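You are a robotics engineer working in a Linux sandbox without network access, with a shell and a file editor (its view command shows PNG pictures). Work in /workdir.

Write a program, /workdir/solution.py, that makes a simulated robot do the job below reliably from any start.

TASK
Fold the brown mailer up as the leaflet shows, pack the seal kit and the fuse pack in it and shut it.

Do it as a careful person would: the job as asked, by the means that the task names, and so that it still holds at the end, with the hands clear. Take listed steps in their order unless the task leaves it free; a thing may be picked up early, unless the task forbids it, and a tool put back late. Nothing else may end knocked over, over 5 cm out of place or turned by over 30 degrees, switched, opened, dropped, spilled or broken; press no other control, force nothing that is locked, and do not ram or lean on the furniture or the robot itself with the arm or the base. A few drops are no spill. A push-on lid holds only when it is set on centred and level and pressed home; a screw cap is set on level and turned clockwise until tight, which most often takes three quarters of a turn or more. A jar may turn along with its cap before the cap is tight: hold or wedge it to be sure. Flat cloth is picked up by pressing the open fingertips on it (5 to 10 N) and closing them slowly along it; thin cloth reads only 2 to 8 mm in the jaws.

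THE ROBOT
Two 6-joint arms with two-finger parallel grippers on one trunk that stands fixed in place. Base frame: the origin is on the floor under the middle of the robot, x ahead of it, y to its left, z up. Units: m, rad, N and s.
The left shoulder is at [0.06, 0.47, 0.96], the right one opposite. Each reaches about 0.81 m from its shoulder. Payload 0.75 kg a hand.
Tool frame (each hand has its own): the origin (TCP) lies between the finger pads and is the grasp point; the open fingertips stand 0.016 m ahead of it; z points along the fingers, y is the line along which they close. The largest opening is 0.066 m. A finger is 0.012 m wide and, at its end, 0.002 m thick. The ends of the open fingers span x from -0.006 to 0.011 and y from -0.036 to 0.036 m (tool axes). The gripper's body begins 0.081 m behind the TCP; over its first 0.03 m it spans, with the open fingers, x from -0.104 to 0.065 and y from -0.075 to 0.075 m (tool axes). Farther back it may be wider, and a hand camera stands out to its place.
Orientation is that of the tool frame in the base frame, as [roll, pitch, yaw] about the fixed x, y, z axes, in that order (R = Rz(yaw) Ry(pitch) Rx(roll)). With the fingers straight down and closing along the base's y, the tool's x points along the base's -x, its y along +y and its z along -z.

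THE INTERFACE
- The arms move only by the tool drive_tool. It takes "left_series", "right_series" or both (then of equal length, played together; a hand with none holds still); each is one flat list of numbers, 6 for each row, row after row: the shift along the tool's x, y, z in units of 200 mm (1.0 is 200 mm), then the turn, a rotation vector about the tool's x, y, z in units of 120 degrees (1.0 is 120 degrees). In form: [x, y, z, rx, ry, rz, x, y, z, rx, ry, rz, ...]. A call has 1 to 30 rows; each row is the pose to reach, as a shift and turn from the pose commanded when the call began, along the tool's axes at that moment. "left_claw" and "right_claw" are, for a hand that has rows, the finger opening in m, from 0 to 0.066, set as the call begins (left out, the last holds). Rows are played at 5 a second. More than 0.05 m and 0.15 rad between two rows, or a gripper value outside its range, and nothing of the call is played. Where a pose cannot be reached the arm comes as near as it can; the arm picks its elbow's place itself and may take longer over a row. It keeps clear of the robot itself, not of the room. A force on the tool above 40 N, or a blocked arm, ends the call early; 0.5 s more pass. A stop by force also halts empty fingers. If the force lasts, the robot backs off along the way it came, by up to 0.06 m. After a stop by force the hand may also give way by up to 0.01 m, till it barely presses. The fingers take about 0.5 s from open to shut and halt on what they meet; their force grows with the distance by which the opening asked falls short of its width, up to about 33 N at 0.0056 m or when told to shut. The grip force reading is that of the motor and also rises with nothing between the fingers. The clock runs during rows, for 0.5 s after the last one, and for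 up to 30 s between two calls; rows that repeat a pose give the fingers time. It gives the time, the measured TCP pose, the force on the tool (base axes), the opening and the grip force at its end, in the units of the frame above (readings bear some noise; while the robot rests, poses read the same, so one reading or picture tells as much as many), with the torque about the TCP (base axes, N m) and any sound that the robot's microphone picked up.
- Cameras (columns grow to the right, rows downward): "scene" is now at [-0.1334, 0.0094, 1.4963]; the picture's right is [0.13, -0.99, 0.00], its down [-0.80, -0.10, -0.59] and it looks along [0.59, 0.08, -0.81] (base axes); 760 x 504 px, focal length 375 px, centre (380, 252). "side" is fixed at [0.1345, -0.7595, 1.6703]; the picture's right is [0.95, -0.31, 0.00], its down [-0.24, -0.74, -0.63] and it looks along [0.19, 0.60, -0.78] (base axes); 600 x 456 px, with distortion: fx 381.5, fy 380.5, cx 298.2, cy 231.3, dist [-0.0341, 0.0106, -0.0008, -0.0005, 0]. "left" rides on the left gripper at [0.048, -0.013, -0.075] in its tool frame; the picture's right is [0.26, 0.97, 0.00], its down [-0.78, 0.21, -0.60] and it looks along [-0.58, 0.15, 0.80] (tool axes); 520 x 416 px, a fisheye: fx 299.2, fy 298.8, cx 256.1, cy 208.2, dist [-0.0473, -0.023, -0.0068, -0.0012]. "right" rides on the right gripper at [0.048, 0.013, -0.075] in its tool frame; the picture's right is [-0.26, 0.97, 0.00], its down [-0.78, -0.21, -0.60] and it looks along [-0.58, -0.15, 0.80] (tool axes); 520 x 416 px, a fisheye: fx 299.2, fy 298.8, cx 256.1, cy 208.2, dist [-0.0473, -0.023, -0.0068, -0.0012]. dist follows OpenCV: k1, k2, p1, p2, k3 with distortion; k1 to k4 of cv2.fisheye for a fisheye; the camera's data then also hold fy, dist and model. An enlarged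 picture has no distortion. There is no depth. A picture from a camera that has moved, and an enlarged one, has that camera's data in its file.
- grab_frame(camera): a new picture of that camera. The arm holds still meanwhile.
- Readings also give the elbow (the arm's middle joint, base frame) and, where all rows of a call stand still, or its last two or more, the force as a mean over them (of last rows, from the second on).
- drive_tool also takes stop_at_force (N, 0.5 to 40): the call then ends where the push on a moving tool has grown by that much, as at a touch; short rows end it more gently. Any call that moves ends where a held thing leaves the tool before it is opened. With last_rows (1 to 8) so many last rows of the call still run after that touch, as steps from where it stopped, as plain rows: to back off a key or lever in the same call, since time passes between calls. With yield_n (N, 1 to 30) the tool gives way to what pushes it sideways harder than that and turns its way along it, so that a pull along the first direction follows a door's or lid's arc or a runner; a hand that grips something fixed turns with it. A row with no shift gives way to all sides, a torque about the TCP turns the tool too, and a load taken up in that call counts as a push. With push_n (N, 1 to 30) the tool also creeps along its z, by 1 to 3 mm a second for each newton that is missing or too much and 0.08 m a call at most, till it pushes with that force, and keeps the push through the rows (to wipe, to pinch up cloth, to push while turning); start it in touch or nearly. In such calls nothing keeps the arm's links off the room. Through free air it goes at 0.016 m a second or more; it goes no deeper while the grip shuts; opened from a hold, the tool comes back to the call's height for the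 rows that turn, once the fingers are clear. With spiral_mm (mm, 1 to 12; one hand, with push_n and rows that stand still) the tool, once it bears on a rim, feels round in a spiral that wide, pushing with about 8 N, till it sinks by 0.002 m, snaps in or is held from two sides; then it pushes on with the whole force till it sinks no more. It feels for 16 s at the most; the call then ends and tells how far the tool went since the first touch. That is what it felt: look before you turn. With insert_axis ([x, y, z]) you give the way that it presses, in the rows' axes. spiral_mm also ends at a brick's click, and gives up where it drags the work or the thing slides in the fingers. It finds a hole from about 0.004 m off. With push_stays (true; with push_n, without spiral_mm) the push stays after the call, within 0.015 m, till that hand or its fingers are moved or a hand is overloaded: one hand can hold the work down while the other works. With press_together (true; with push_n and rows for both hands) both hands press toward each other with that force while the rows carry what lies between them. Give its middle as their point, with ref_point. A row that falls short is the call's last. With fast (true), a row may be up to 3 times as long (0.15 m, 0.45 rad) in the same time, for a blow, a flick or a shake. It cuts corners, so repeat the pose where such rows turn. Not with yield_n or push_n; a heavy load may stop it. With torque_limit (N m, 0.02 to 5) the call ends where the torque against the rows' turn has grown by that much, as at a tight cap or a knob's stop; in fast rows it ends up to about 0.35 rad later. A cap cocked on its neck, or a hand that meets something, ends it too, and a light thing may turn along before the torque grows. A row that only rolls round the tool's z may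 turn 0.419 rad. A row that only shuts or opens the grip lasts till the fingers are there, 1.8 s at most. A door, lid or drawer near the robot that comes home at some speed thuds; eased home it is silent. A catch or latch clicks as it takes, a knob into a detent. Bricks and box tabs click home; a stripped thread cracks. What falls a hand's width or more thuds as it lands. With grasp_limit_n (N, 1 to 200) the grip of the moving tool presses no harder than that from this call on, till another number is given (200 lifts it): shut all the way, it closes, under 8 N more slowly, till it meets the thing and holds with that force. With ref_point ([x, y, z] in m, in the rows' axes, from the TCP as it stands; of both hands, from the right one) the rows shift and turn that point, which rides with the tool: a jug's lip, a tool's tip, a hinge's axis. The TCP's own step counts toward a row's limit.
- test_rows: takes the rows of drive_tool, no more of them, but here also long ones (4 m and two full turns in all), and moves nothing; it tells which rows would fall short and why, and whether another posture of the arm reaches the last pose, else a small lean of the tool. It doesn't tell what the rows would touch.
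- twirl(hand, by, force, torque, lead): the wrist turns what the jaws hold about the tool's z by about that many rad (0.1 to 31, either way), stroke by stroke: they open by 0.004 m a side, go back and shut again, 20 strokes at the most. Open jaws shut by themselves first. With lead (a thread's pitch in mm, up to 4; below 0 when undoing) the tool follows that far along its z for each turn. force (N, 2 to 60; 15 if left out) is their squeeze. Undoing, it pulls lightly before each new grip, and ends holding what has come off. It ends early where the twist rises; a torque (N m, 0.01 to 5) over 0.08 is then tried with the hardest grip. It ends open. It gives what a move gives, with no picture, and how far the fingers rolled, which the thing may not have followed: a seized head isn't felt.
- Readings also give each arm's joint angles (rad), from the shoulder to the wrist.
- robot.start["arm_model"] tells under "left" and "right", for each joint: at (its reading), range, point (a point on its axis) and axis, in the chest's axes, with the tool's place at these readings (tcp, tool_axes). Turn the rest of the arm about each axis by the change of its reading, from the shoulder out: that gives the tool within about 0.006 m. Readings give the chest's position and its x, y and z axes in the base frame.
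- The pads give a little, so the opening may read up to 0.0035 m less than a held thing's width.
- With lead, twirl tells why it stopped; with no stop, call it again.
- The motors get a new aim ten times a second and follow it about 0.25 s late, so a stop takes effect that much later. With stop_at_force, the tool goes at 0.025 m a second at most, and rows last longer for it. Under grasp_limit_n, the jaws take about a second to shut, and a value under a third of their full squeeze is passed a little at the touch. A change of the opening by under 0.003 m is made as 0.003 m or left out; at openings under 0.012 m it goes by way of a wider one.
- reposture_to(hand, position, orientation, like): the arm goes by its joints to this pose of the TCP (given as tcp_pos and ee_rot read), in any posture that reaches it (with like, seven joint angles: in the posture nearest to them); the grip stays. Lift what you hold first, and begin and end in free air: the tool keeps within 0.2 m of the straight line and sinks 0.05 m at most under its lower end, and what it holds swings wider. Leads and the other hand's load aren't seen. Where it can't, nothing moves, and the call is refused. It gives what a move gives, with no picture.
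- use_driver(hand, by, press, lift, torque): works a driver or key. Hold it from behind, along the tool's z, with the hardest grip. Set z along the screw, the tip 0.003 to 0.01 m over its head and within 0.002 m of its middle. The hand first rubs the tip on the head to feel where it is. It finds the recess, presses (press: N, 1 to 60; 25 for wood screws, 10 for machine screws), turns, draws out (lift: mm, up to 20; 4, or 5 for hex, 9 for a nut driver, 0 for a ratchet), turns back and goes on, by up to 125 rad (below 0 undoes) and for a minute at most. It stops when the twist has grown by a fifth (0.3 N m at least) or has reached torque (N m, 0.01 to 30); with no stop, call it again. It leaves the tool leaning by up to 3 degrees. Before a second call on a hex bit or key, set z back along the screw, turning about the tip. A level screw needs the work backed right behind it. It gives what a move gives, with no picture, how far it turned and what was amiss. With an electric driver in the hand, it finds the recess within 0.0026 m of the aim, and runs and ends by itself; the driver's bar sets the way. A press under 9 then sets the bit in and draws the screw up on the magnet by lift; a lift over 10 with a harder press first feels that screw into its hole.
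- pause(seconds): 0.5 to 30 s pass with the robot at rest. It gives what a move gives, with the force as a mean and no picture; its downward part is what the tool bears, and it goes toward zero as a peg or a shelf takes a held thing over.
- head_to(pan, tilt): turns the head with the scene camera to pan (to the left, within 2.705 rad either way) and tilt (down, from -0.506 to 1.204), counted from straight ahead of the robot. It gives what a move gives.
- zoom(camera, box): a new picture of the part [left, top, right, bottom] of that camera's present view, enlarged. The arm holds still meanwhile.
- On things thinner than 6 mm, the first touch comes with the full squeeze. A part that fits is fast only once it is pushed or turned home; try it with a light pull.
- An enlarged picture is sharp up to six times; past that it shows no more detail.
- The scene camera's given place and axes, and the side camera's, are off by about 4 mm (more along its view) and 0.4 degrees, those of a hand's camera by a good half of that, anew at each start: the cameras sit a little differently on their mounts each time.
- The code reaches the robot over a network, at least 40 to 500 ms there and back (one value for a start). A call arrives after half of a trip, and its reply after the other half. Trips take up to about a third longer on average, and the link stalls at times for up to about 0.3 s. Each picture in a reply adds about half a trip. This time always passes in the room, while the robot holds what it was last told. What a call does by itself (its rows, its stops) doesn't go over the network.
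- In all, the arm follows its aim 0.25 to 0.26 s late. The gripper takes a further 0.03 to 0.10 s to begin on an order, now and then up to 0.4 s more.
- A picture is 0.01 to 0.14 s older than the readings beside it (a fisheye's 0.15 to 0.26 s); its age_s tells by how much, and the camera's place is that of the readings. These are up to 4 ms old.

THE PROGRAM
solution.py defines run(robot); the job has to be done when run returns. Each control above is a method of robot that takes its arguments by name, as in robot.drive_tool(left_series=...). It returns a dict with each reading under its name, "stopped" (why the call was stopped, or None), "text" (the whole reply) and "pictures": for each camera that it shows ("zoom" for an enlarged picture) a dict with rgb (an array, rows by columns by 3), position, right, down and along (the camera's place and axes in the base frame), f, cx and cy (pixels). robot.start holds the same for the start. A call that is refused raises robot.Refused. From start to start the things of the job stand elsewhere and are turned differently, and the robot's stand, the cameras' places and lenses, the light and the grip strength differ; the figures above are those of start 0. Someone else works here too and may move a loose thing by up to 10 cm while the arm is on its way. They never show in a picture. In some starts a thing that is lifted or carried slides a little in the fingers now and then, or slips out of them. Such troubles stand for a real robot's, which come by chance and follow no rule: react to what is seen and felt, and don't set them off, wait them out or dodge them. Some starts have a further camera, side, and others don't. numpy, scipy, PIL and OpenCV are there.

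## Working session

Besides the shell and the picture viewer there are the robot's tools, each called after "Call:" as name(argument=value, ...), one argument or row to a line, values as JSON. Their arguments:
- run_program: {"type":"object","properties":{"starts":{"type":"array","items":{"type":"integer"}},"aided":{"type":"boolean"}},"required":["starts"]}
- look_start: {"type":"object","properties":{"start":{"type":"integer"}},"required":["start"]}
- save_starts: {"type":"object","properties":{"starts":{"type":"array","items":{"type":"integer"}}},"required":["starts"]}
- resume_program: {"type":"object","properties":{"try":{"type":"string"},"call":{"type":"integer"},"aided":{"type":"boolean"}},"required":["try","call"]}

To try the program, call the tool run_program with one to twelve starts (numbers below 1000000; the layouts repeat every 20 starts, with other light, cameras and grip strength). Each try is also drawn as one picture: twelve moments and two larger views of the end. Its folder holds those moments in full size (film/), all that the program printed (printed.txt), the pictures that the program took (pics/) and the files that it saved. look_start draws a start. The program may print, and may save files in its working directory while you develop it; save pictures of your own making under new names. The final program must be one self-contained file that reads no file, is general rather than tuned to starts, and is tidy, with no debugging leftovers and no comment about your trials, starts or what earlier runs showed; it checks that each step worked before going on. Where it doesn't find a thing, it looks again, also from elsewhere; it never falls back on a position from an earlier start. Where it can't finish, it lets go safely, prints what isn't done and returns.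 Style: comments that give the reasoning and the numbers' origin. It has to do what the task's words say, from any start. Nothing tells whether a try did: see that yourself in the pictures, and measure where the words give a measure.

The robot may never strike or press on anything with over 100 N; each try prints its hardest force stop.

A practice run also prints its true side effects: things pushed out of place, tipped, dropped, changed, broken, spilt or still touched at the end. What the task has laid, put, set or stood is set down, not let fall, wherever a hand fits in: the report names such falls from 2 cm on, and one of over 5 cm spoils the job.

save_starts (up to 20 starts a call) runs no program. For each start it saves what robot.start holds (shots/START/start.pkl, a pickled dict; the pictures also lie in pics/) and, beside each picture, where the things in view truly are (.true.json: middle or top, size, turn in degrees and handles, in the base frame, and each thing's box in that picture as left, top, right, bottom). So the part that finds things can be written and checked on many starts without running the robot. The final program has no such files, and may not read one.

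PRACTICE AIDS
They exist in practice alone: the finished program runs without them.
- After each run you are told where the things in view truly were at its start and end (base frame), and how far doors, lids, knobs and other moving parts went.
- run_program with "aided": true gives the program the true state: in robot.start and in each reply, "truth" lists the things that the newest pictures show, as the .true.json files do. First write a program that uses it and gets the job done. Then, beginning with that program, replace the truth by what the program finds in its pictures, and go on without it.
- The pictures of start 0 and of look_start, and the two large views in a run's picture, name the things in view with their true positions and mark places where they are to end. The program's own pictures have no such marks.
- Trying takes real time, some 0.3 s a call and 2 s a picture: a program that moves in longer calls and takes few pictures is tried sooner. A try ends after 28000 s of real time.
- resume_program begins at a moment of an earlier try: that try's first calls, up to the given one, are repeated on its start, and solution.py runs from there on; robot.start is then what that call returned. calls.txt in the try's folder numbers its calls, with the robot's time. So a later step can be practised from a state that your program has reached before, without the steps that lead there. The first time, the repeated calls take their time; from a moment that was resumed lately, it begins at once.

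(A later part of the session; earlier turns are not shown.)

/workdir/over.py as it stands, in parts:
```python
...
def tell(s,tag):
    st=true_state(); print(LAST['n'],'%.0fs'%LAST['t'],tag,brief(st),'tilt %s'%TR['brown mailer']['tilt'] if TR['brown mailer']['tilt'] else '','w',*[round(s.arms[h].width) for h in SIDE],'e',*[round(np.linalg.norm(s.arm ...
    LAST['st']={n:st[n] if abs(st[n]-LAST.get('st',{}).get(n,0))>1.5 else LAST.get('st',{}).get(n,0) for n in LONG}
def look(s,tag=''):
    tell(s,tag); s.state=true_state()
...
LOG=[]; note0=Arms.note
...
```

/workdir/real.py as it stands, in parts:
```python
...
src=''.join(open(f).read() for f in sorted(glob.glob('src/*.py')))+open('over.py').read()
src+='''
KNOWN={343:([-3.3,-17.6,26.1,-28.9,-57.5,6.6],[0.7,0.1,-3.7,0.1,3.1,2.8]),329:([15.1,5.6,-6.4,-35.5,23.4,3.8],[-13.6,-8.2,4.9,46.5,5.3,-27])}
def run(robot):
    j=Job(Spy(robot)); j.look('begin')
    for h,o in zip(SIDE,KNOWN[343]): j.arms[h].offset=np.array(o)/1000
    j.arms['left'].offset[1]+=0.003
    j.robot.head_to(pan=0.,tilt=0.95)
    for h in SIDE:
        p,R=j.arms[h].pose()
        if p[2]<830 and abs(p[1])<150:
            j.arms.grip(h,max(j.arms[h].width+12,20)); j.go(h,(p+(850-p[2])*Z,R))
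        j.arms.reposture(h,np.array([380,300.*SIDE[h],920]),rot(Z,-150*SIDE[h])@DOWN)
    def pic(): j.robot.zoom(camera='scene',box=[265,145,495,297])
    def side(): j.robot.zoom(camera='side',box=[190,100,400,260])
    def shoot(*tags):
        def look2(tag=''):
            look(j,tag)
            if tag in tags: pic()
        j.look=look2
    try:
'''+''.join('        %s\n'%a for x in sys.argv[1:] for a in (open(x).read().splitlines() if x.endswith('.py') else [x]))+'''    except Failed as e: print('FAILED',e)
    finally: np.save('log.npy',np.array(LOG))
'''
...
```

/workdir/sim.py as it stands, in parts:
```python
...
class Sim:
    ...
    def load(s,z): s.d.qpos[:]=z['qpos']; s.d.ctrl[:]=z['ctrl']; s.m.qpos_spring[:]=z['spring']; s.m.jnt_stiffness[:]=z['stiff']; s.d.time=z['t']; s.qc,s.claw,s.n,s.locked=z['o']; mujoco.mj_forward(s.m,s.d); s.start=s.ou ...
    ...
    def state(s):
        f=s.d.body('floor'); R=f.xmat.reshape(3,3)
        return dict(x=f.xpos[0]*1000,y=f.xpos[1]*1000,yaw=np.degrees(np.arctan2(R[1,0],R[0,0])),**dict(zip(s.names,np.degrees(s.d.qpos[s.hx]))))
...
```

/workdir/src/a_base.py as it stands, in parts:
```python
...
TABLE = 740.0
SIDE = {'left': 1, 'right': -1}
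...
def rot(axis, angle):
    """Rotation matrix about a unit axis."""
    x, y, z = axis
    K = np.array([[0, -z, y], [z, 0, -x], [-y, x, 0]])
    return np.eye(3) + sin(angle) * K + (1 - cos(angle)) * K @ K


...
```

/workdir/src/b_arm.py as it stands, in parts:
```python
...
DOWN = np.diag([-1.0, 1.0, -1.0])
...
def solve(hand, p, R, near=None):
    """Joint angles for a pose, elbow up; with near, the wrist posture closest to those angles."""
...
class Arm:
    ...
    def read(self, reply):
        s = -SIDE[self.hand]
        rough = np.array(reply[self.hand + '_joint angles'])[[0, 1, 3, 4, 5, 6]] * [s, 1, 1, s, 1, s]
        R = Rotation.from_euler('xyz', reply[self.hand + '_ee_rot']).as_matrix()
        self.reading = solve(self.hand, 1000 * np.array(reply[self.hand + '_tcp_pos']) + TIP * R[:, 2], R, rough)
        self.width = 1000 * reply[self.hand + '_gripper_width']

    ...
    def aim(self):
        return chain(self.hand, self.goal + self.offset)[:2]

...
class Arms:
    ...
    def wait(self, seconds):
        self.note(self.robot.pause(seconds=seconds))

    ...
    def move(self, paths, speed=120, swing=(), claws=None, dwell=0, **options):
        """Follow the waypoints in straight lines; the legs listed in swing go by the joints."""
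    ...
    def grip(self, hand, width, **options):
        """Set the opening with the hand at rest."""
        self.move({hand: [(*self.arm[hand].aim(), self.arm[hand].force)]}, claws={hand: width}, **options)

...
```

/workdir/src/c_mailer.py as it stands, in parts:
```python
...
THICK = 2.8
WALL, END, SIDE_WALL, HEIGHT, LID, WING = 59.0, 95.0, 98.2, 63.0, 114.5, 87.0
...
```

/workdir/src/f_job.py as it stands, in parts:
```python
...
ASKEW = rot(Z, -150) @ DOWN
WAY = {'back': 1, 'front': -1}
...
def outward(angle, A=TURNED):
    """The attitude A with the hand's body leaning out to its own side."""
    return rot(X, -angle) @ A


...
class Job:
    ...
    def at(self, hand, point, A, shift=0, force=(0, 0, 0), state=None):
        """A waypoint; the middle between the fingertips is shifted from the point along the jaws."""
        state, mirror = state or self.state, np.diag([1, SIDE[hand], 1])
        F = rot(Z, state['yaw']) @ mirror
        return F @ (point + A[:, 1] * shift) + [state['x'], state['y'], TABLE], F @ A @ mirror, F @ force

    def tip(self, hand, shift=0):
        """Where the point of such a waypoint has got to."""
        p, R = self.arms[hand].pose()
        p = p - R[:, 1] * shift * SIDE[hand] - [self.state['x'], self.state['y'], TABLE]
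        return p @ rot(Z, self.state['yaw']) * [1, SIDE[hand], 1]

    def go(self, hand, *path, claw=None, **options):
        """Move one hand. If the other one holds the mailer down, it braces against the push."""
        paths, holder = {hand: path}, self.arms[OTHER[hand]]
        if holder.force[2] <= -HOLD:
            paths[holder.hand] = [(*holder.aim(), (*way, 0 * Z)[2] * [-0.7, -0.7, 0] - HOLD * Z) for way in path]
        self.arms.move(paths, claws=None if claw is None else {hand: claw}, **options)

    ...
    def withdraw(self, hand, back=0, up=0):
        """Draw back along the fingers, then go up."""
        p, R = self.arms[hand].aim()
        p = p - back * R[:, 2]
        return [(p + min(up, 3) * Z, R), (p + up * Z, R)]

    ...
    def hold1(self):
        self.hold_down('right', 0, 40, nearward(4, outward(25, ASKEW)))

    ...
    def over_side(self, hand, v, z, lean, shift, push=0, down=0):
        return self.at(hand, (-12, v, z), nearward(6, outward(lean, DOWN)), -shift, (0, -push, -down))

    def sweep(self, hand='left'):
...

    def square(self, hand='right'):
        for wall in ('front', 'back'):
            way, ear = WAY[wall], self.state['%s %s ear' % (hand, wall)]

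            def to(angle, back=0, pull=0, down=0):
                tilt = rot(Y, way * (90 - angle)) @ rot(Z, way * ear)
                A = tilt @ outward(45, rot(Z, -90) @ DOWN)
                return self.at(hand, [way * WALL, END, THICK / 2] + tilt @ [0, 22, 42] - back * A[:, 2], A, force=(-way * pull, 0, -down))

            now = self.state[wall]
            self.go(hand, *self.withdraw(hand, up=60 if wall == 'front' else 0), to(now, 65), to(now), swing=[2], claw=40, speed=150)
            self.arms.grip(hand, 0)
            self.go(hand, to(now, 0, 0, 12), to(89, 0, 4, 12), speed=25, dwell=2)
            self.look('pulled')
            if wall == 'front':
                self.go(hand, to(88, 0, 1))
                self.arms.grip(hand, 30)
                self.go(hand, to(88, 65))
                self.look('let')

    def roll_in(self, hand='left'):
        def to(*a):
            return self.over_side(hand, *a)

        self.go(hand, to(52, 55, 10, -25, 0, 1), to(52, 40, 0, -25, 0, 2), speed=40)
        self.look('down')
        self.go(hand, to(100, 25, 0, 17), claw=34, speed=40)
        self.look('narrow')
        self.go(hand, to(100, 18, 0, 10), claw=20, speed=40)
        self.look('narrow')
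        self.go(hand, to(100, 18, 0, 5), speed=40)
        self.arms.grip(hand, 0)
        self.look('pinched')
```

View /workdir/tmp/a.png

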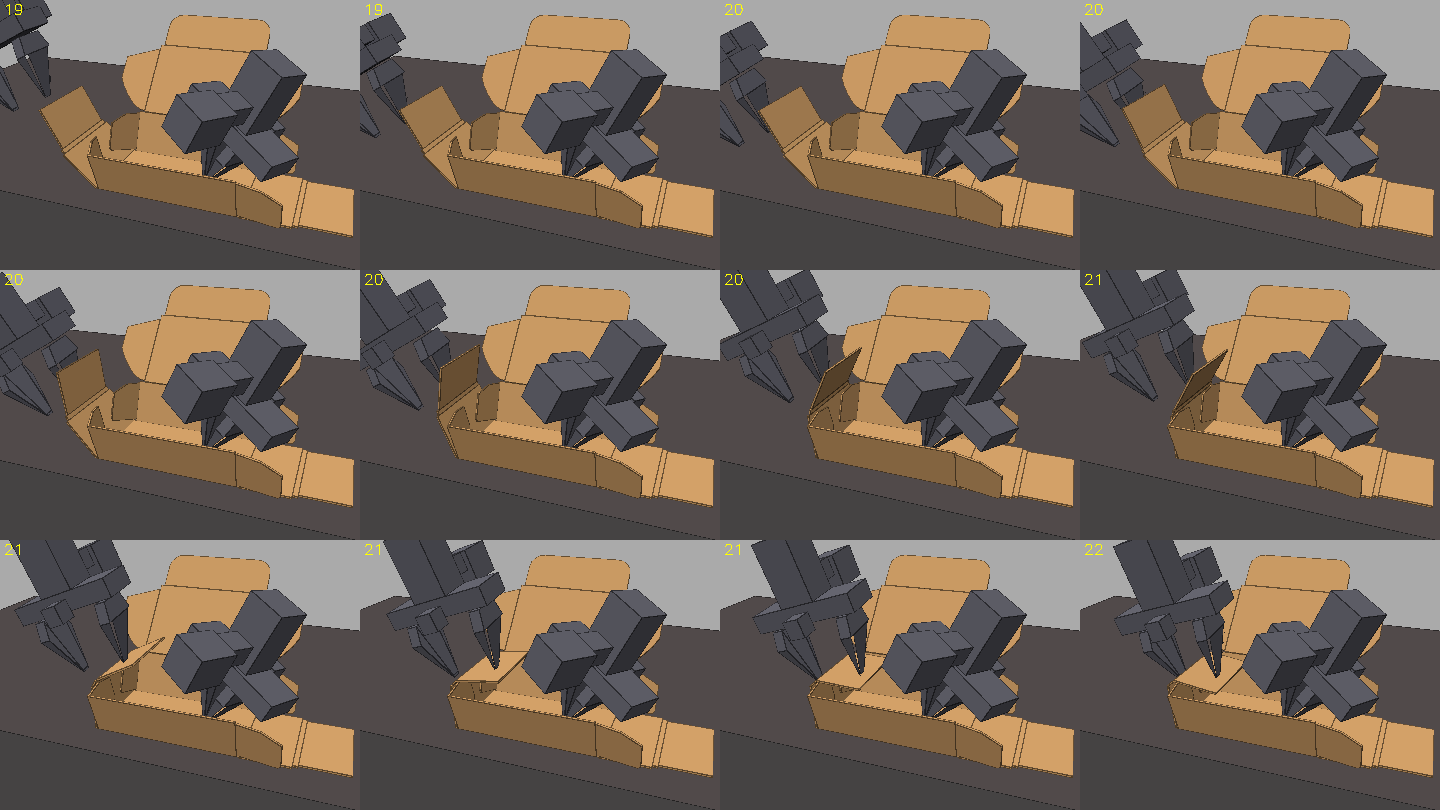

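```bash
cd /workdir && cat > att.py <<'E'
import glob
exec(''.join(open(f).read() for f in sorted(glob.glob('/workdir/src/*.py'))))
np.set_printoptions(suppress=True,precision=2,linewidth=200)
def Q(p,A,x=410): return solve('left',np.array(p,float)+[x,0,TABLE],A)
def yaw(a): return rot(Z,a)@DOWN
E
python - <<'E'
from att import *
for th in(-90,90):
  for lean in(20,30,40,50):
    print(th,lean,*[Q((way*65,117,42),rot(Y,way*t)@rot(Z,-way*10)@outward(lean,yaw(th)))[3:] for way in(-1,1) for t in(20,0)])
E
```

```text
-90 20 [ 0.83  0.15 -0.28] [-0.41  0.5   0.94] [-0.5   1.44  1.29] [-0.4   0.95  1.38]
-90 30 [-3.    0.16 -2.68] [-0.96  0.38  1.51] [-0.67  1.35  1.42] [-0.65  0.9   1.62]
-90 40 [-2.73  0.44 -2.88] [-1.63  0.43  2.21] [-0.86  1.29  1.56] [-0.9   0.91  1.86]
-90 50 [-2.62  0.73 -2.89] [-2.01  0.62  2.64] [-1.04  1.28  1.72] [-1.12  0.98  2.08]
90 20 [0.83 0.15 2.86] [-0.41  0.5  -2.21] [-0.5   1.44 -1.85] [-0.4   0.95 -1.76]
90 30 [-3.    0.16  0.46] [-0.96  0.38 -1.63] [-0.67  1.35 -1.72] [-0.65  0.9  -1.52]
90 40 [-2.73  0.44  0.26] [-1.63  0.43 -0.93] [-0.86  1.29 -1.58] [-0.9   0.91 -1.28]
90 50 [-2.62  0.73  0.25] [-2.01  0.62 -0.51] [-1.04  1.28 -1.42] [-1.12  0.98 -1.06]
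```

```bash
cd /workdir && python - <<'E'
s=open('src/f_job.py').read()
a=s.index("    def square"); b=s.index("    def roll_in")
s=s[:a]+'''    def square(self, hand='right'):
        for wall, v, lean in (('front', 50, 10), ('back', 115, 35)):
            way, ear = WAY[wall], self.state['%s %s ear' % (hand, wall)] * (v > END)

            def to(angle, back=0, pull=0, down=0):
                tilt = rot(Y, way * (90 - angle)) @ rot(Z, way * ear)
                A = rot(Y, -way * 8) @ tilt @ outward(lean, rot(Z, -90) @ DOWN)
                return self.at(hand, [way * WALL, END, THICK / 2] + tilt @ [0, v - END, 44] - back * A[:, 2], A, force=(-way * pull, 0, -down))

            now = self.state[wall]
            self.go(hand, *self.withdraw(hand, up=70 if wall == 'front' else 0), to(now, 50), to(now), swing=[2], claw=30, speed=150)
            self.arms.grip(hand, 0)
            self.go(hand, to(now, 0, 0, 12), to(89, 0, 3, 12), speed=25, dwell=2)
            self.look('pulled')
            if wall == 'front':
                self.go(hand, to(88, 0, 1))
                self.arms.grip(hand, 30)
                self.go(hand, to(88, 45))
                self.look('let')

'''+s[b:]
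open('src/f_job.py','w').write(s)
E
python loc.py 6 f hold1 fold_ears lift_side sweep square roll_in -v 200,25,480,23,42,12 | tail -16
```

```text
21 62s over 403 1 0.0 | lo=87 lt=49 li=46  w 66 0 e 1 2
22 63s held 403 1 0.0 | lo=83 lt=54 li=50  w 50 0 e 1 2
   touch 25 L:rail/R:d405=12.8N
25 71s pulled 403 1 0.0 | front=87 lo=81 lt=49 li=59  w 50 3 e 17 2
   touch 26 L:rail/R:d405=7.7N
   touch 27 L:rail/R:d405=4N
   touch 28 L:rail/R:d405=5.7N
28 75s let 413 10 -10.8 | front=77 back=76 lbe=89 lo=88 lt=58 li=76 rfe=-3 ro=-6 tilt 16 w 50 30 e 25 17
   touch 31 L:d405/L wing=3mm
31 81s pulled 446 1 15.0 | front=81 lfe=89 lt=56 li=98 rfe=-5 rt=6 ri=5 tilt 13 w 50 16 e 13 45
   touch 32 L:d405/L wing=4mm
32 83s down 466 -19 10.4 | front=86 lt=58 li=100 tilt 9 w 50 15 e 10 33
33 85s narrow 482 -28 5.0 | back=78 li=102 ro=-7 rt=4 tilt 5 w 34 14 e 12 31
34 87s narrow 494 -35 -1.2 | lt=61 li=108 rfe=-0 ri=3 tilt 3 w 21 13 e 13 30
36 89s pinched 504 -42 -4.4 | lt=64 li=110 rfe=4 ro=-10 tilt 4 w 15 12 e 13 30
real 7s
```

View /workdir/tmp/a.png

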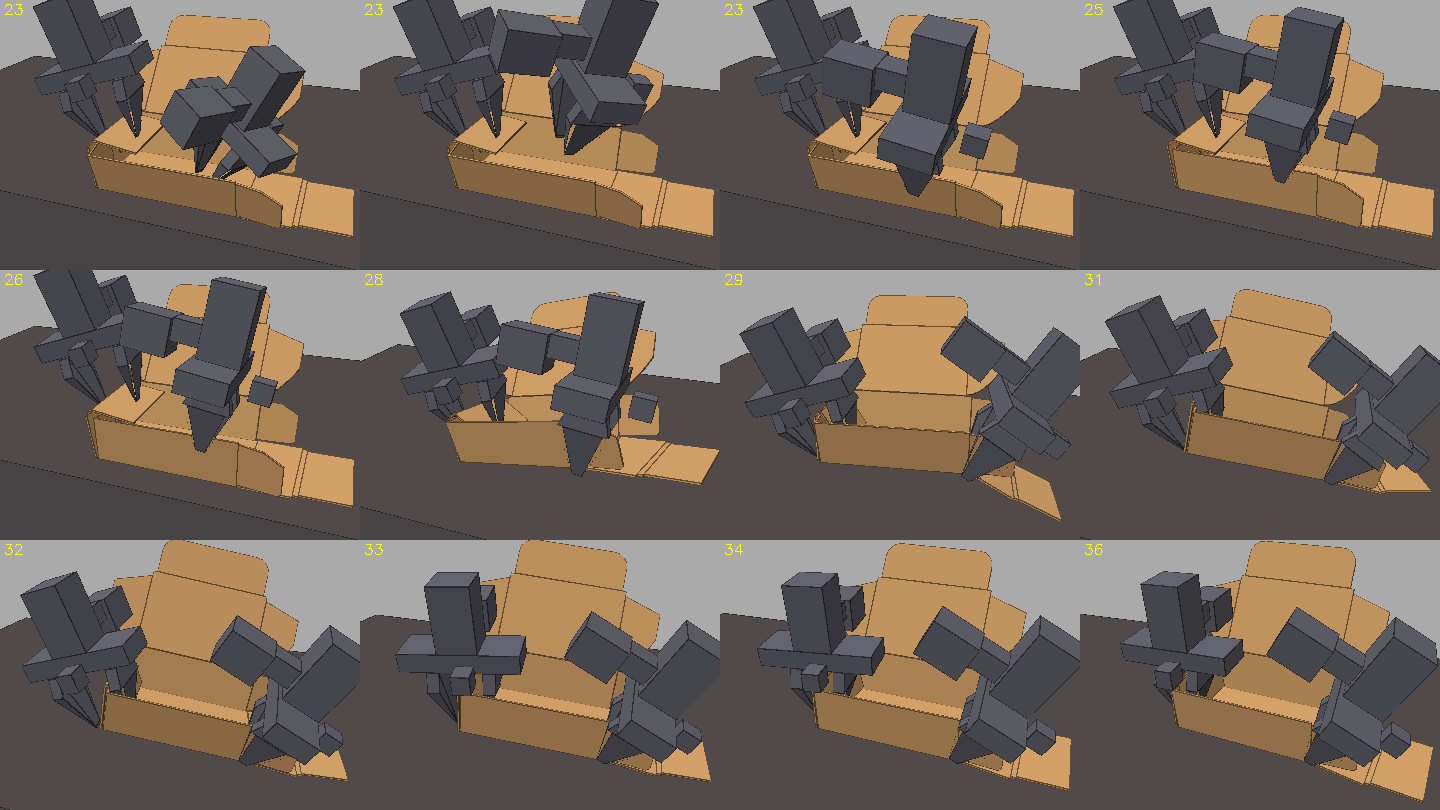

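```bash
cd /workdir && python - <<'E'
s=open('src/f_job.py').read()
s=s.replace("(('front', 50, 10), ('back', 115, 35))","(('front', 80, 15), ('back', 115, 35))").replace("A = rot(Y, -way * 8) @ tilt","A = rot(Y, -way * (5 + (90 - angle) / 4)) @ tilt")
s=s.replace("self.go(hand, *self.withdraw(hand, up=70 if wall == 'front' else 0), to(now, 50), to(now), swing=[2], claw=30, speed=150)","""if wall == 'front':
                self.go(hand, *self.withdraw(hand, up=30), self.at(hand, (0, 110, 90), outward(15, ASKEW)))
            self.go(hand, to(now, 50), to(now), swing=[0], claw=30, speed=150)""")
open('src/f_job.py','w').write(s)
E
python loc.py 6 f hold1 fold_ears lift_side sweep square roll_in -v 200,25,480,23,42,12 | tail -16
```

```text
26 72s pulled 403 1 -0.3 | front=92 lfe=89  w 50 3 e 1 2
29 76s let 403 0 0.0 | front=83  w 50 30 e 1 0
   touch 31 R:rail/R wing=1N
   touch 32 R:rail/R wing=2.1N
32 82s pulled 404 -0 1.2 | front=80 back=92 lid=-29 lbe=89 li=52 rw=-20  w 50 3 e 1 4
   touch 33 R:rail/R wing=2.5N
33 84s down 404 -0 0.9 | lo=86 lt=66 li=62  w 50 3 e 1 4
   touch 34 R:rail/R wing=2.9N lid/L:d405=5mm L:d405/L wing=5mm
34 85s narrow 404 -1 1.2 | lo=88 lt=76 li=73  w 34 3 e 3 5
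   touch 35 lid/L:d405=1mm L:d405/L wing=1mm R:rail/R wing=2.7N
35 87s narrow 404 -2 0.9 | li=90  w 20 3 e 4 5
   touch 36 lid/L:d405=1mm L:d405/L wing=1mm R:rail/R wing=2.6N
   click left
   touch 37 lid/L:d405=0.6N L:d405/L wing=0.2N R:rail/R wing=6N
37 89s pinched 403 -2 1.2 | lt=82 li=98  w 5 3 e 3 6
real 8s
```

View /workdir/tmp/a.png

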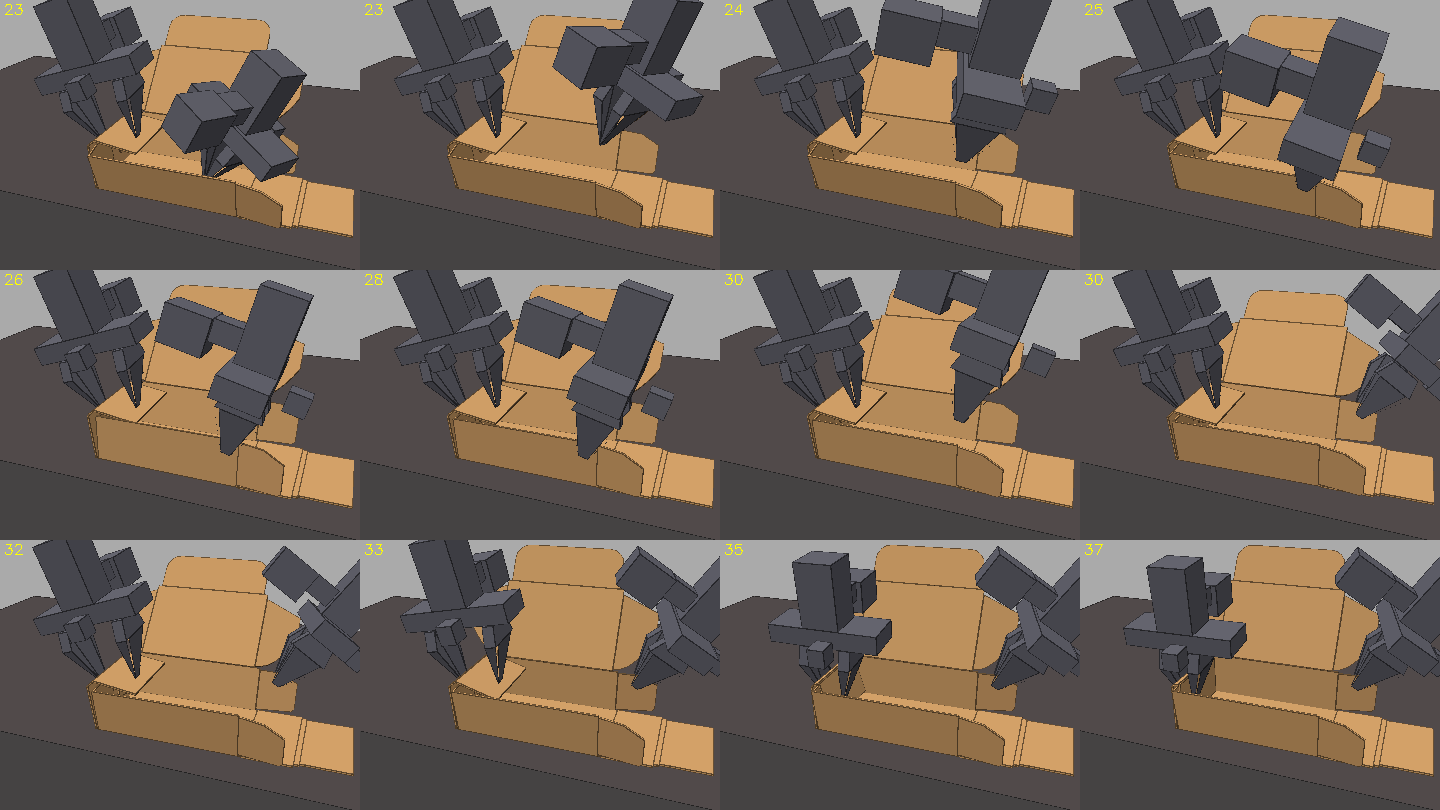

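```bash
cd /workdir && sed -i "s/('back', 115, 35))/('back', 117, 48))/; s/to(89, 0, 3, 12)/to(87, 0, 3, 12)/" src/f_job.py && python loc.py 6 sweep square roll_in | tail -12
cat > tmp/x.py <<'E'
shoot('held','let','pinched','away')
j.hold1()
j.go('left',j.at('left',(0,270,120),outward(25,DOWN)),swing=[0],speed=200)
j.sweep()
j.square()
j.roll_in()
j.arms.wait(2)
j.arms.grip('left',30)
j.look('open')
j.arms.grip('right',30)
j.look('open')
j.go('left',*j.withdraw('left',up=90),j.at('left',(0,270,120),outward(25,DOWN)))
j.look('away')
E
python real.py tmp/x.py
```

```text
10 82s pulled 403 -0 0.0 | front=80 back=91 lbe=89 rw=2  w 50 3 e 1 3
   touch 11 L:d405/tuck=3mm lid/L:d405=0.1N L:d405/L wing=0mm
11 84s down 403 -0 0.0 | lid=-23 lo=86 lt=67 li=61  w 50 3 e 1 3
   touch 12 lid/L:d405=0.5N L:d405/L wing=0mm
12 85s narrow 403 -1 0.0 | lid=-26 lo=88 lt=75 li=73  w 34 3 e 4 3
   touch 13 lid/L:d405=0.6N L:d405/L wing=0.1N
13 86s narrow 404 -1 0.0 | lid=-28 li=90  w 20 3 e 4 3
   touch 14 lid/L:d405=0mm L:d405/L wing=0.5N
   click left
   touch 15 lid/L:d405=0.5N L:d405/L wing=0.1N
15 88s pinched 404 -2 -0.3 | front=82 lo=90 lt=90 rbe=-15  w 9 3 e 2 3
real 2s
```

Call:
resume_program(
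  try="034_start6",
  call=89,
  aided=true,
)

```text
start 6: the program ran to its end; ended at 274 s after 35 calls; force stops 0; side effects: spares mailer left roll is still touched; spares mailer left inner is still touched; picture: runs/037_start6/film.png
truly, at the start (base frame, m): brown mailer middle [0.343, -0.005, 0.741], turned -83.0 degrees; seal kit middle [0.539, 0.279, 0.749], turned 55.0 degrees; brown mailer inside top [0.347, -0.004, 0.743], turned -83.0 degrees; fuse pack middle [0.5, -0.23, 0.749], turned -88.0 degrees; brown mailer left outer wall middle [0.327, 0.124, 0.741], turned to -0.0 degrees (shut 90.0, open 0.0); brown mailer left wall top middle [0.323, 0.159, 0.741], turned to 0.0 degrees (shut 90.0, open 0.0); brown mailer left inner wall middle [0.318, 0.193, 0.741], turned to 0.0 degrees (shut 90.0, open 0.0); brown mailer left back ear middle [0.416, 0.126, 0.741], turned to 0.0 degrees (shut 90.0, open 0.0); brown mailer left front ear middle [0.239, 0.104, 0.741], turned to -0.0 degrees (shut 90.0, open 0.0); brown mailer back wall middle [0.433, 0.006, 0.741], turned to -0.0 degrees (shut 90.0, open 0.0); brown mailer front wall middle [0.253, -0.016, 0.741], turned to 0.0 degrees (shut 90.0, open 0.0); brown mailer left lid wing middle [0.508, 0.127, 0.741], turned to 0.0 degrees (shut 90.0, open 0.0); brown mailer lid middle [0.521, 0.017, 0.741], turned to -0.0 degrees (shut 90.0, open 0.0); brown mailer right outer wall middle [0.359, -0.134, 0.741], turned to -0.0 degrees (shut 90.0, open 0.0); brown mailer right back ear middle [0.446, -0.114, 0.741], turned to 0.0 degrees (shut 90.0, open 0.0); brown mailer right front ear middle [0.269, -0.136, 0.741], turned to -0.0 degrees (shut 90.0, open 0.0)
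truly, at the end (base frame, m): brown mailer middle [0.32, 0.175, 0.794], turned -113.0 degrees; seal kit middle [0.545, 0.275, 0.749], turned 57.0 degrees; brown mailer inside top [0.323, 0.173, 0.792], turned -113.0 degrees; fuse pack middle [0.5, -0.23, 0.749], turned -88.0 degrees; brown mailer left wall top middle [0.415, 0.284, 0.818], turned to 33.3 degrees (shut 90.0, open 0.0); brown mailer left front ear middle [0.368, 0.263, 0.84], turned to 81.8 degrees (shut 90.0, open 0.0); brown mailer left inner wall middle [0.418, 0.253, 0.826], turned to 69.9 degrees (shut 90.0, open 0.0); brown mailer left outer wall middle [0.385, 0.275, 0.804], turned to 52.5 degrees (shut 90.0, open 0.0); brown mailer left back ear middle [0.402, 0.248, 0.776], turned to 80.1 degrees (shut 90.0, open 0.0); brown mailer front wall middle [0.316, 0.178, 0.864], turned to 83.2 degrees (shut 90.0, open 0.0); brown mailer left lid wing middle [0.497, 0.22, 0.762], turned to -0.1 degrees (shut 90.0, open 0.0); brown mailer right lid wing middle [0.412, 0.016, 0.767], turned to -0.5 degrees (shut 90.0, open 0.0); brown mailer back wall middle [0.374, 0.151, 0.754], turned to 81.0 degrees (shut 90.0, open 0.0); brown mailer lid middle [0.454, 0.118, 0.764], turned to -21.8 degrees (shut 90.0, open 0.0); brown mailer right back ear middle [0.327, 0.04, 0.753], turned to -7.6 degrees (shut 90.0, open 0.0); brown mailer tuck flap middle [0.533, 0.085, 0.762], turned to -1.3 degrees (shut 90.0, open 0.0)
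truly, parts that move: brown mailer left outer wall turns from 90 (shut) to 0 (open) degrees: -0 at the start, -0 to 97.1 on the way, 52.5 at the end; brown mailer left wall top turns from 90 (shut) to 0 (open) degrees: 0 at the start, -0.9 to 59.8 on the way, 33.3 at the end; brown mailer left inner wall turns from 90 (shut) to 0 (open) degrees: 0 at the start, -0.1 to 119.9 on the way, 69.9 at the end; brown mailer left back ear turns from 90 (shut) to 0 (open) degrees: 0 at the start, 0 to 121.2 on the way, 80.1 at the end; brown mailer left front ear turns from 90 (shut) to 0 (open) degrees: -0 at the start, -1.5 to 138.1 on the way, 81.8 at the end; brown mailer back wall turns from 90 (shut) to 0 (open) degrees: -0 at the start, -0 to 91.4 on the way, 81 at the end; brown mailer front wall turns from 90 (shut) to 0 (open) degrees: 0 at the start, 0 to 92.3 on the way, 83.2 at the end; brown mailer left lid wing turns from 90 (shut) to 0 (open) degrees: 0 at the start, -1.1 to 0 on the way, -0.1 at the end
0 216s begin 402 0 0.3 | front=70 back=68 lid=-22 lfe=73 lo=43 li=20 rfe=-7 rbe=-13  w 40 0 e 0 0
10 236s upright 402 -2 0.3 | lfe=88 lbe=88 lo=87 lt=2 li=22  w 66 0 e 2 1
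11 238s over 402 -2 0.3 | lfe=111 lbe=111 lo=97 lt=36 li=47  w 66 0 e 3 1
12 239s held 402 -2 0.3 | lfe=101 lbe=101 lo=93 lt=42 li=55  w 50 0 e 3 1
17 248s pulled 400 -2 -0.3 | front=92 lfe=90 lbe=96 lo=90 lt=44  w 50 2 e 2 3
20 252s let 400 -2 0.0 | front=88  w 50 30 e 2 1
24 258s pulled 401 -2 0.3 | back=74 lbe=90 lt=46  w 50 2 e 1 3
25 259s down 401 -2 0.3 | back=91 lt=56 li=72  w 50 2 e 1 3
26 261s narrow 401 -3 0.0 | lt=58 li=92  w 34 2 e 2 2
27 262s narrow 402 -3 -0.3 | lt=60 li=109  w 18 2 e 3 3
29 264s pinched 402 -3 -0.6 | li=120  w 8 2 e 2 3
32 269s open 402 -3 -0.6 | lt=54 li=113  w 30 2 e 3 3
33 270s open 401 5 -1.8 | lo=89 lt=49 li=108  w 30 30 e 3 3
34 274s away 320 175 -22.5 | front=83 back=81 lfe=82 lbe=80 lo=52 lt=33 li=70 rbe=-8 tilt 60 w 30 30 e 1 3
```

```bash
cd /workdir
python - <<'E'
s=open('real.py').read()
s=s.replace("src+='''\nKNOWN","""stay=[a[5:].split(':') for a in sys.argv if a.startswith('stay=')]; sys.argv=[a for a in sys.argv if not a.startswith('stay=')]
if stay:
    import numpy as np
    L=np.load(glob.glob(f'runs/{stay[0][0]}*/**/log.npy',recursive=True)[0]); src+='\\nSTAY=%r\\n'%L[L[:,0]==int(stay[0][1])].tolist()
    print('resume at call',len(open(glob.glob(f'runs/{stay[0][0]}*/calls.txt')[0]).readlines())-int(L[-1,0])+int(stay[0][1]),'(less trailing pictures)')
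else: src+='\\nSTAY=[]\\n'
src+='''
KNOWN""")
s=s.replace("    for h in SIDE:\n        p,R","    for h,r in zip(SIDE,np.array(STAY)): a=j.arms[h]; a.goal,a.sense,a.force,a.command=r[2:8],r[8:14],r[14:17],r[17:23]\n    for h in SIDE if not STAY else ():\n        p,R")
s=s.replace("    finally: np.save","    finally: LOG.append(np.r_[LAST['n'],np.zeros(28)]); np.save")
open('real.py','w').write(s)
E
tail -12 runs/037_start6/calls.txt | tr '\n' ';'
cat > tmp/x.py <<'E'
shoot()
j.arms.grip('left',20)
j.look('opened')
j.arms.grip('left',0,grasp_limit_n=14)
j.look('light')
for f in(6,10,14,18,21): z=j.tip('left')[2]; j.go('left',j.over_side('left',100,z,0,5,0,f),speed=20,dwell=2); j.look('down %d z %.1f'%(f,j.tip('left')[2]))
pic()
j.go('left',j.over_side('left',100,j.tip('left')[2],0,5))
j.arms.grip('left',40,grasp_limit_n=200)
j.look('open')
E
python real.py stay=037:29 tmp/x.py
```

```text
113 257.9 s drive_tool;114 259.3 s drive_tool;115 260.6 s drive_tool;116 261.6 s drive_tool;117 263.0 s drive_tool;118 264.3 s drive_tool;119 264.4 s zoom;120 267.1 s pause;121 268.8 s drive_tool;122 270.5 s drive_tool;123 274.0 s drive_tool;124 274.1 s zoom;resume at call 119 (less trailing pictures)
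```

Call:
resume_program(
  try="037_start6",
  call=118,
  aided=true,
)

```text
start 6: the program ran to its end; ended at 279 s after 11 calls; force stops 0; side effects: spares mailer right back ear is still touched; spares mailer left inner is still touched; picture: runs/038_start6/film.png
truly, at the start (base frame, m): brown mailer middle [0.343, -0.005, 0.741], turned -83.0 degrees; seal kit middle [0.539, 0.279, 0.749], turned 55.0 degrees; brown mailer inside top [0.347, -0.004, 0.743], turned -83.0 degrees; fuse pack middle [0.5, -0.23, 0.749], turned -88.0 degrees; brown mailer left outer wall middle [0.327, 0.124, 0.741], turned to -0.0 degrees (shut 90.0, open 0.0); brown mailer left wall top middle [0.323, 0.159, 0.741], turned to 0.0 degrees (shut 90.0, open 0.0); brown mailer left inner wall middle [0.318, 0.193, 0.741], turned to 0.0 degrees (shut 90.0, open 0.0); brown mailer left back ear middle [0.416, 0.126, 0.741], turned to 0.0 degrees (shut 90.0, open 0.0); brown mailer left front ear middle [0.239, 0.104, 0.741], turned to -0.0 degrees (shut 90.0, open 0.0); brown mailer back wall middle [0.433, 0.006, 0.741], turned to -0.0 degrees (shut 90.0, open 0.0); brown mailer front wall middle [0.253, -0.016, 0.741], turned to 0.0 degrees (shut 90.0, open 0.0); brown mailer left lid wing middle [0.508, 0.127, 0.741], turned to 0.0 degrees (shut 90.0, open 0.0); brown mailer lid middle [0.521, 0.017, 0.741], turned to -0.0 degrees (shut 90.0, open 0.0); brown mailer right outer wall middle [0.359, -0.134, 0.741], turned to -0.0 degrees (shut 90.0, open 0.0); brown mailer right back ear middle [0.446, -0.114, 0.741], turned to 0.0 degrees (shut 90.0, open 0.0); brown mailer right front ear middle [0.269, -0.136, 0.741], turned to -0.0 degrees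 (shut 90.0, open 0.0)
truly, at the end (base frame, m): brown mailer middle [0.402, -0.003, 0.742], turned -91.0 degrees; seal kit middle [0.545, 0.275, 0.749], turned 57.0 degrees; brown mailer inside top [0.406, -0.003, 0.743], turned -91.0 degrees; fuse pack middle [0.5, -0.23, 0.749], turned -88.0 degrees; brown mailer left front ear middle [0.369, 0.092, 0.773], turned to 89.4 degrees (shut 90.0, open 0.0); brown mailer left outer wall middle [0.403, 0.096, 0.773], turned to 89.1 degrees (shut 90.0, open 0.0); brown mailer left inner wall middle [0.403, 0.081, 0.779], turned to 109.9 degrees (shut 90.0, open 0.0); brown mailer right back ear middle [0.465, -0.125, 0.772], turned to -14.2 degrees (shut 90.0, open 0.0); brown mailer left wall top middle [0.403, 0.093, 0.807], turned to 53.0 degrees (shut 90.0, open 0.0); brown mailer left back ear middle [0.435, 0.091, 0.771], turned to 89.5 degrees (shut 90.0, open 0.0); brown mailer right lid wing middle [0.478, -0.115, 0.859], turned to -0.6 degrees (shut 90.0, open 0.0); brown mailer right outer wall middle [0.4, -0.133, 0.742], turned to 0.4 degrees (shut 90.0, open 0.0); brown mailer right wall top middle [0.399, -0.168, 0.742], turned to -0.0 degrees (shut 90.0, open 0.0); brown mailer front wall middle [0.341, -0.002, 0.773], turned to 86.8 degrees (shut 90.0, open 0.0); brown mailer right inner wall middle [0.399, -0.202, 0.742], turned to 0.0 degrees (shut 90.0, open 0.0); brown mailer back wall middle [0.46, -0.004, 0.773], turned to 91.4 degrees (shut 90.0, open 0.0)
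truly, parts that move: brown mailer left outer wall turns from 90 (shut) to 0 (open) degrees: -0 at the start, -0 to 97.1 on the way, 89.1 at the end; brown mailer left wall top turns from 90 (shut) to 0 (open) degrees: 0 at the start, 0 to 61.6 on the way, 53 at the end; brown mailer left inner wall turns from 90 (shut) to 0 (open) degrees: 0 at the start, 0 to 121.2 on the way, 109.9 at the end; brown mailer left back ear turns from 90 (shut) to 0 (open) degrees: 0 at the start, 0 to 110.7 on the way, 89.5 at the end; brown mailer left front ear turns from 90 (shut) to 0 (open) degrees: -0 at the start, -0 to 110.9 on the way, 89.4 at the end; brown mailer back wall turns from 90 (shut) to 0 (open) degrees: -0 at the start, -0 to 91.4 on the way, 91.4 at the end; brown mailer front wall turns from 90 (shut) to 0 (open) degrees: 0 at the start, 0 to 92.3 on the way, 86.8 at the end; brown mailer left lid wing turns from 90 (shut) to 0 (open) degrees: 0 at the start, -1.1 to 0 on the way, -1.1 at the end
0 264s begin 402 -3 -0.6 | front=87 back=91 lfe=90 lbe=90 lo=90 lt=60 li=120 rbe=-14  w 8 2 e 0 0
2 267s opened 402 -3 -0.6 | lt=56 li=116  w 20 2 e 3 3
3 269s light 402 -3 -0.6 | lt=58 li=121  w 8 2 e 2 3
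4 270s down 6 z 16.1 402 -3 -0.6 |   w 8 2 e 2 3
5 271s down 10 z 16.1 402 -3 -0.6 |   w 8 2 e 2 3
6 272s down 14 z 16.1 402 -3 -0.6 | lt=60 li=119  w 8 2 e 2 3
7 274s down 18 z 16.0 402 -3 -0.6 |   w 8 2 e 2 3
8 275s down 21 z 15.5 402 -3 -0.9 |   w 8 2 e 1 3
11 279s open 402 -3 -0.9 | lt=53 li=110  w 40 2 e 2 3
```

```bash
cd /workdir && cat > tmp/x.py <<'E'
j.arms.grip('left',24)
j.go('left',j.over_side('left',84,22,-10,-12),speed=30)
j.arms.grip('left',16)
j.go('left',j.over_side('left',90,22,-10,-8),speed=30)
j.look('leant')
pb=j.arms['right'].aim()
def drag(n,f): z=j.tip('left',8)[2]; j.arms.move({'left':[j.over_side('left',91,z,-10,-8,-n,f)],'right':[(*pb,np.array([-3,-0.6*n,-14]))]},speed=20,dwell=2); j.tell('drag %d %d %s'%(n,f,j.tip('left',8).round(1)))
for n,f in((6,3),(10,6),(10,10),(10,14),(10,14),(13,18),(13,18),(13,20)): drag(n,f)
pic()
drag(0,0)
j.arms.grip('left',40)
j.look('open')
E
python real.py stay=037:29 tmp/x.py
```

```text
resume at call 119 (less trailing pictures)
```

Call:
resume_program(
  try="037_start6",
  call=118,
  aided=true,
)

```text
start 6: the program ran to its end; ended at 286 s after 16 calls; force stops 0; side effects: spares mailer is still touched; spares mailer right back ear is still touched; spares mailer left inner is still touched; picture: runs/039_start6/film.png
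truly, at the start (base frame, m): brown mailer middle [0.343, -0.005, 0.741], turned -83.0 degrees; seal kit middle [0.539, 0.279, 0.749], turned 55.0 degrees; brown mailer inside top [0.347, -0.004, 0.743], turned -83.0 degrees; fuse pack middle [0.5, -0.23, 0.749], turned -88.0 degrees; brown mailer left outer wall middle [0.327, 0.124, 0.741], turned to -0.0 degrees (shut 90.0, open 0.0); brown mailer left wall top middle [0.323, 0.159, 0.741], turned to 0.0 degrees (shut 90.0, open 0.0); brown mailer left inner wall middle [0.318, 0.193, 0.741], turned to 0.0 degrees (shut 90.0, open 0.0); brown mailer left back ear middle [0.416, 0.126, 0.741], turned to 0.0 degrees (shut 90.0, open 0.0); brown mailer left front ear middle [0.239, 0.104, 0.741], turned to -0.0 degrees (shut 90.0, open 0.0); brown mailer back wall middle [0.433, 0.006, 0.741], turned to -0.0 degrees (shut 90.0, open 0.0); brown mailer front wall middle [0.253, -0.016, 0.741], turned to 0.0 degrees (shut 90.0, open 0.0); brown mailer left lid wing middle [0.508, 0.127, 0.741], turned to 0.0 degrees (shut 90.0, open 0.0); brown mailer lid middle [0.521, 0.017, 0.741], turned to -0.0 degrees (shut 90.0, open 0.0); brown mailer right outer wall middle [0.359, -0.134, 0.741], turned to -0.0 degrees (shut 90.0, open 0.0); brown mailer right back ear middle [0.446, -0.114, 0.741], turned to 0.0 degrees (shut 90.0, open 0.0); brown mailer right front ear middle [0.269, -0.136, 0.741], turned to -0.0 degrees (shut 90.0, open 0.0)
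truly, at the end (base frame, m): brown mailer middle [0.404, 0.004, 0.742], turned -94.0 degrees; seal kit middle [0.545, 0.275, 0.749], turned 57.0 degrees; brown mailer inside top [0.408, 0.004, 0.743], turned -94.0 degrees; fuse pack middle [0.5, -0.23, 0.749], turned -88.0 degrees; brown mailer left front ear middle [0.377, 0.101, 0.773], turned to 89.5 degrees (shut 90.0, open 0.0); brown mailer right back ear middle [0.461, -0.121, 0.772], turned to -18.3 degrees (shut 90.0, open 0.0); brown mailer left outer wall middle [0.412, 0.102, 0.773], turned to 89.7 degrees (shut 90.0, open 0.0); brown mailer left inner wall middle [0.411, 0.091, 0.778], turned to 115.3 degrees (shut 90.0, open 0.0); brown mailer left wall top middle [0.412, 0.099, 0.807], turned to 53.5 degrees (shut 90.0, open 0.0); brown mailer right lid wing middle [0.473, -0.112, 0.859], turned to -0.6 degrees (shut 90.0, open 0.0); brown mailer right outer wall middle [0.394, -0.126, 0.742], turned to 0.7 degrees (shut 90.0, open 0.0); brown mailer right wall top middle [0.392, -0.161, 0.742], turned to -0.0 degrees (shut 90.0, open 0.0); brown mailer front wall middle [0.344, 0.009, 0.773], turned to 86.8 degrees (shut 90.0, open 0.0); brown mailer right inner wall middle [0.389, -0.195, 0.743], turned to 0.0 degrees (shut 90.0, open 0.0); brown mailer back wall middle [0.462, -0.001, 0.773], turned to 91.4 degrees (shut 90.0, open 0.0); brown mailer right front ear middle [0.331, -0.112, 0.771], turned to -6.7 degrees (shut 90.0, open 0.0)
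truly, parts that move: brown mailer left outer wall turns from 90 (shut) to 0 (open) degrees: -0 at the start, -0 to 90.5 on the way, 89.7 at the end; brown mailer left wall top turns from 90 (shut) to 0 (open) degrees: 0 at the start, 0 to 60.4 on the way, 53.5 at the end; brown mailer left inner wall turns from 90 (shut) to 0 (open) degrees: 0 at the start, 0 to 121.7 on the way, 115.3 at the end; brown mailer left back ear turns from 90 (shut) to 0 (open) degrees: 0 at the start, 0 to 0 on the way, 0 at the end; brown mailer left front ear turns from 90 (shut) to 0 (open) degrees: -0 at the start, -0 to 90 on the way, 89.5 at the end; brown mailer back wall turns from 90 (shut) to 0 (open) degrees: -0 at the start, -0 to 91.4 on the way, 91.4 at the end; brown mailer front wall turns from 90 (shut) to 0 (open) degrees: 0 at the start, 0 to 86.9 on the way, 86.8 at the end; brown mailer left lid wing turns from 90 (shut) to 0 (open) degrees: 0 at the start, -1.1 to 0 on the way, -1.1 at the end
0 264s begin 402 -3 -0.6 | front=87 back=91 lfe=90 lo=90 lt=60 li=120 rbe=-14  w 8 2 e 0 0
5 270s leant 402 -3 -0.9 | lt=54 li=122  w 17 2 e 4 3
6 272s drag 6 3 [-12.8  90.5  22.4] 403 -2 -1.5 | lt=58 tilt 1 w 18 2 e 1 3
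7 273s drag 10 6 [-10.2  95.6  23.1] 403 2 -2.6 | rbe=-16 tilt 1 w 18 2 e 5 5
8 274s drag 10 10 [-10.4  95.9  22.9] 402 2 -2.6 |  tilt 1 w 18 2 e 5 5
9 275s drag 10 14 [-10.6  96.1  21.7] 402 2 -2.9 | lt=60 li=120  w 18 2 e 5 6
10 277s drag 10 14 [-14.3  96.9  13.4] 402 2 -2.9 | rfe=-7  w 19 2 e 10 6
11 278s drag 13 18 [-16.1  98.6   4.7] 404 4 -4.4 |   w 18 2 e 12 6
12 280s drag 13 18 [-16.   98.4   4.7] 404 4 -4.4 |   w 18 2 e 8 6
13 281s drag 13 20 [-15.9  98.4   4.7] 404 4 -4.4 |   w 18 2 e 8 6
15 283s drag 0 0 [-15.7  97.5   4. ] 404 4 -4.4 | rbe=-18  w 16 2 e 7 6
16 285s open 404 4 -4.4 | lt=54 li=115  w 40 2 e 7 6
```

```bash
cd /workdir && cat > tmp/x.py <<'E'
to=lambda *a:j.over_side('left',*a)
j.go('left',to(100,50,32,18),claw=36,speed=30); j.tell('a')
j.go('left',to(100,56,42,12),claw=24,speed=30); j.tell('b')
j.go('left',to(100,63,50,6),claw=12,speed=30); j.tell('c %s'%j.tip('left',-6).round(1)); side()
def press(f): z=j.tip('left',-6)[2]; j.go('left',to(100,z,50,6,0,f),speed=20,dwell=4); j.tell('press %d %s'%(f,j.tip('left',-6).round(1)))
for f in(4,8,12,16,16,20,20,22,22): press(f)
side(); pic(); j.tell('end')
E
python real.py stay=037:24 tmp/x.py
```

```text
resume at call 114 (less trailing pictures)
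```

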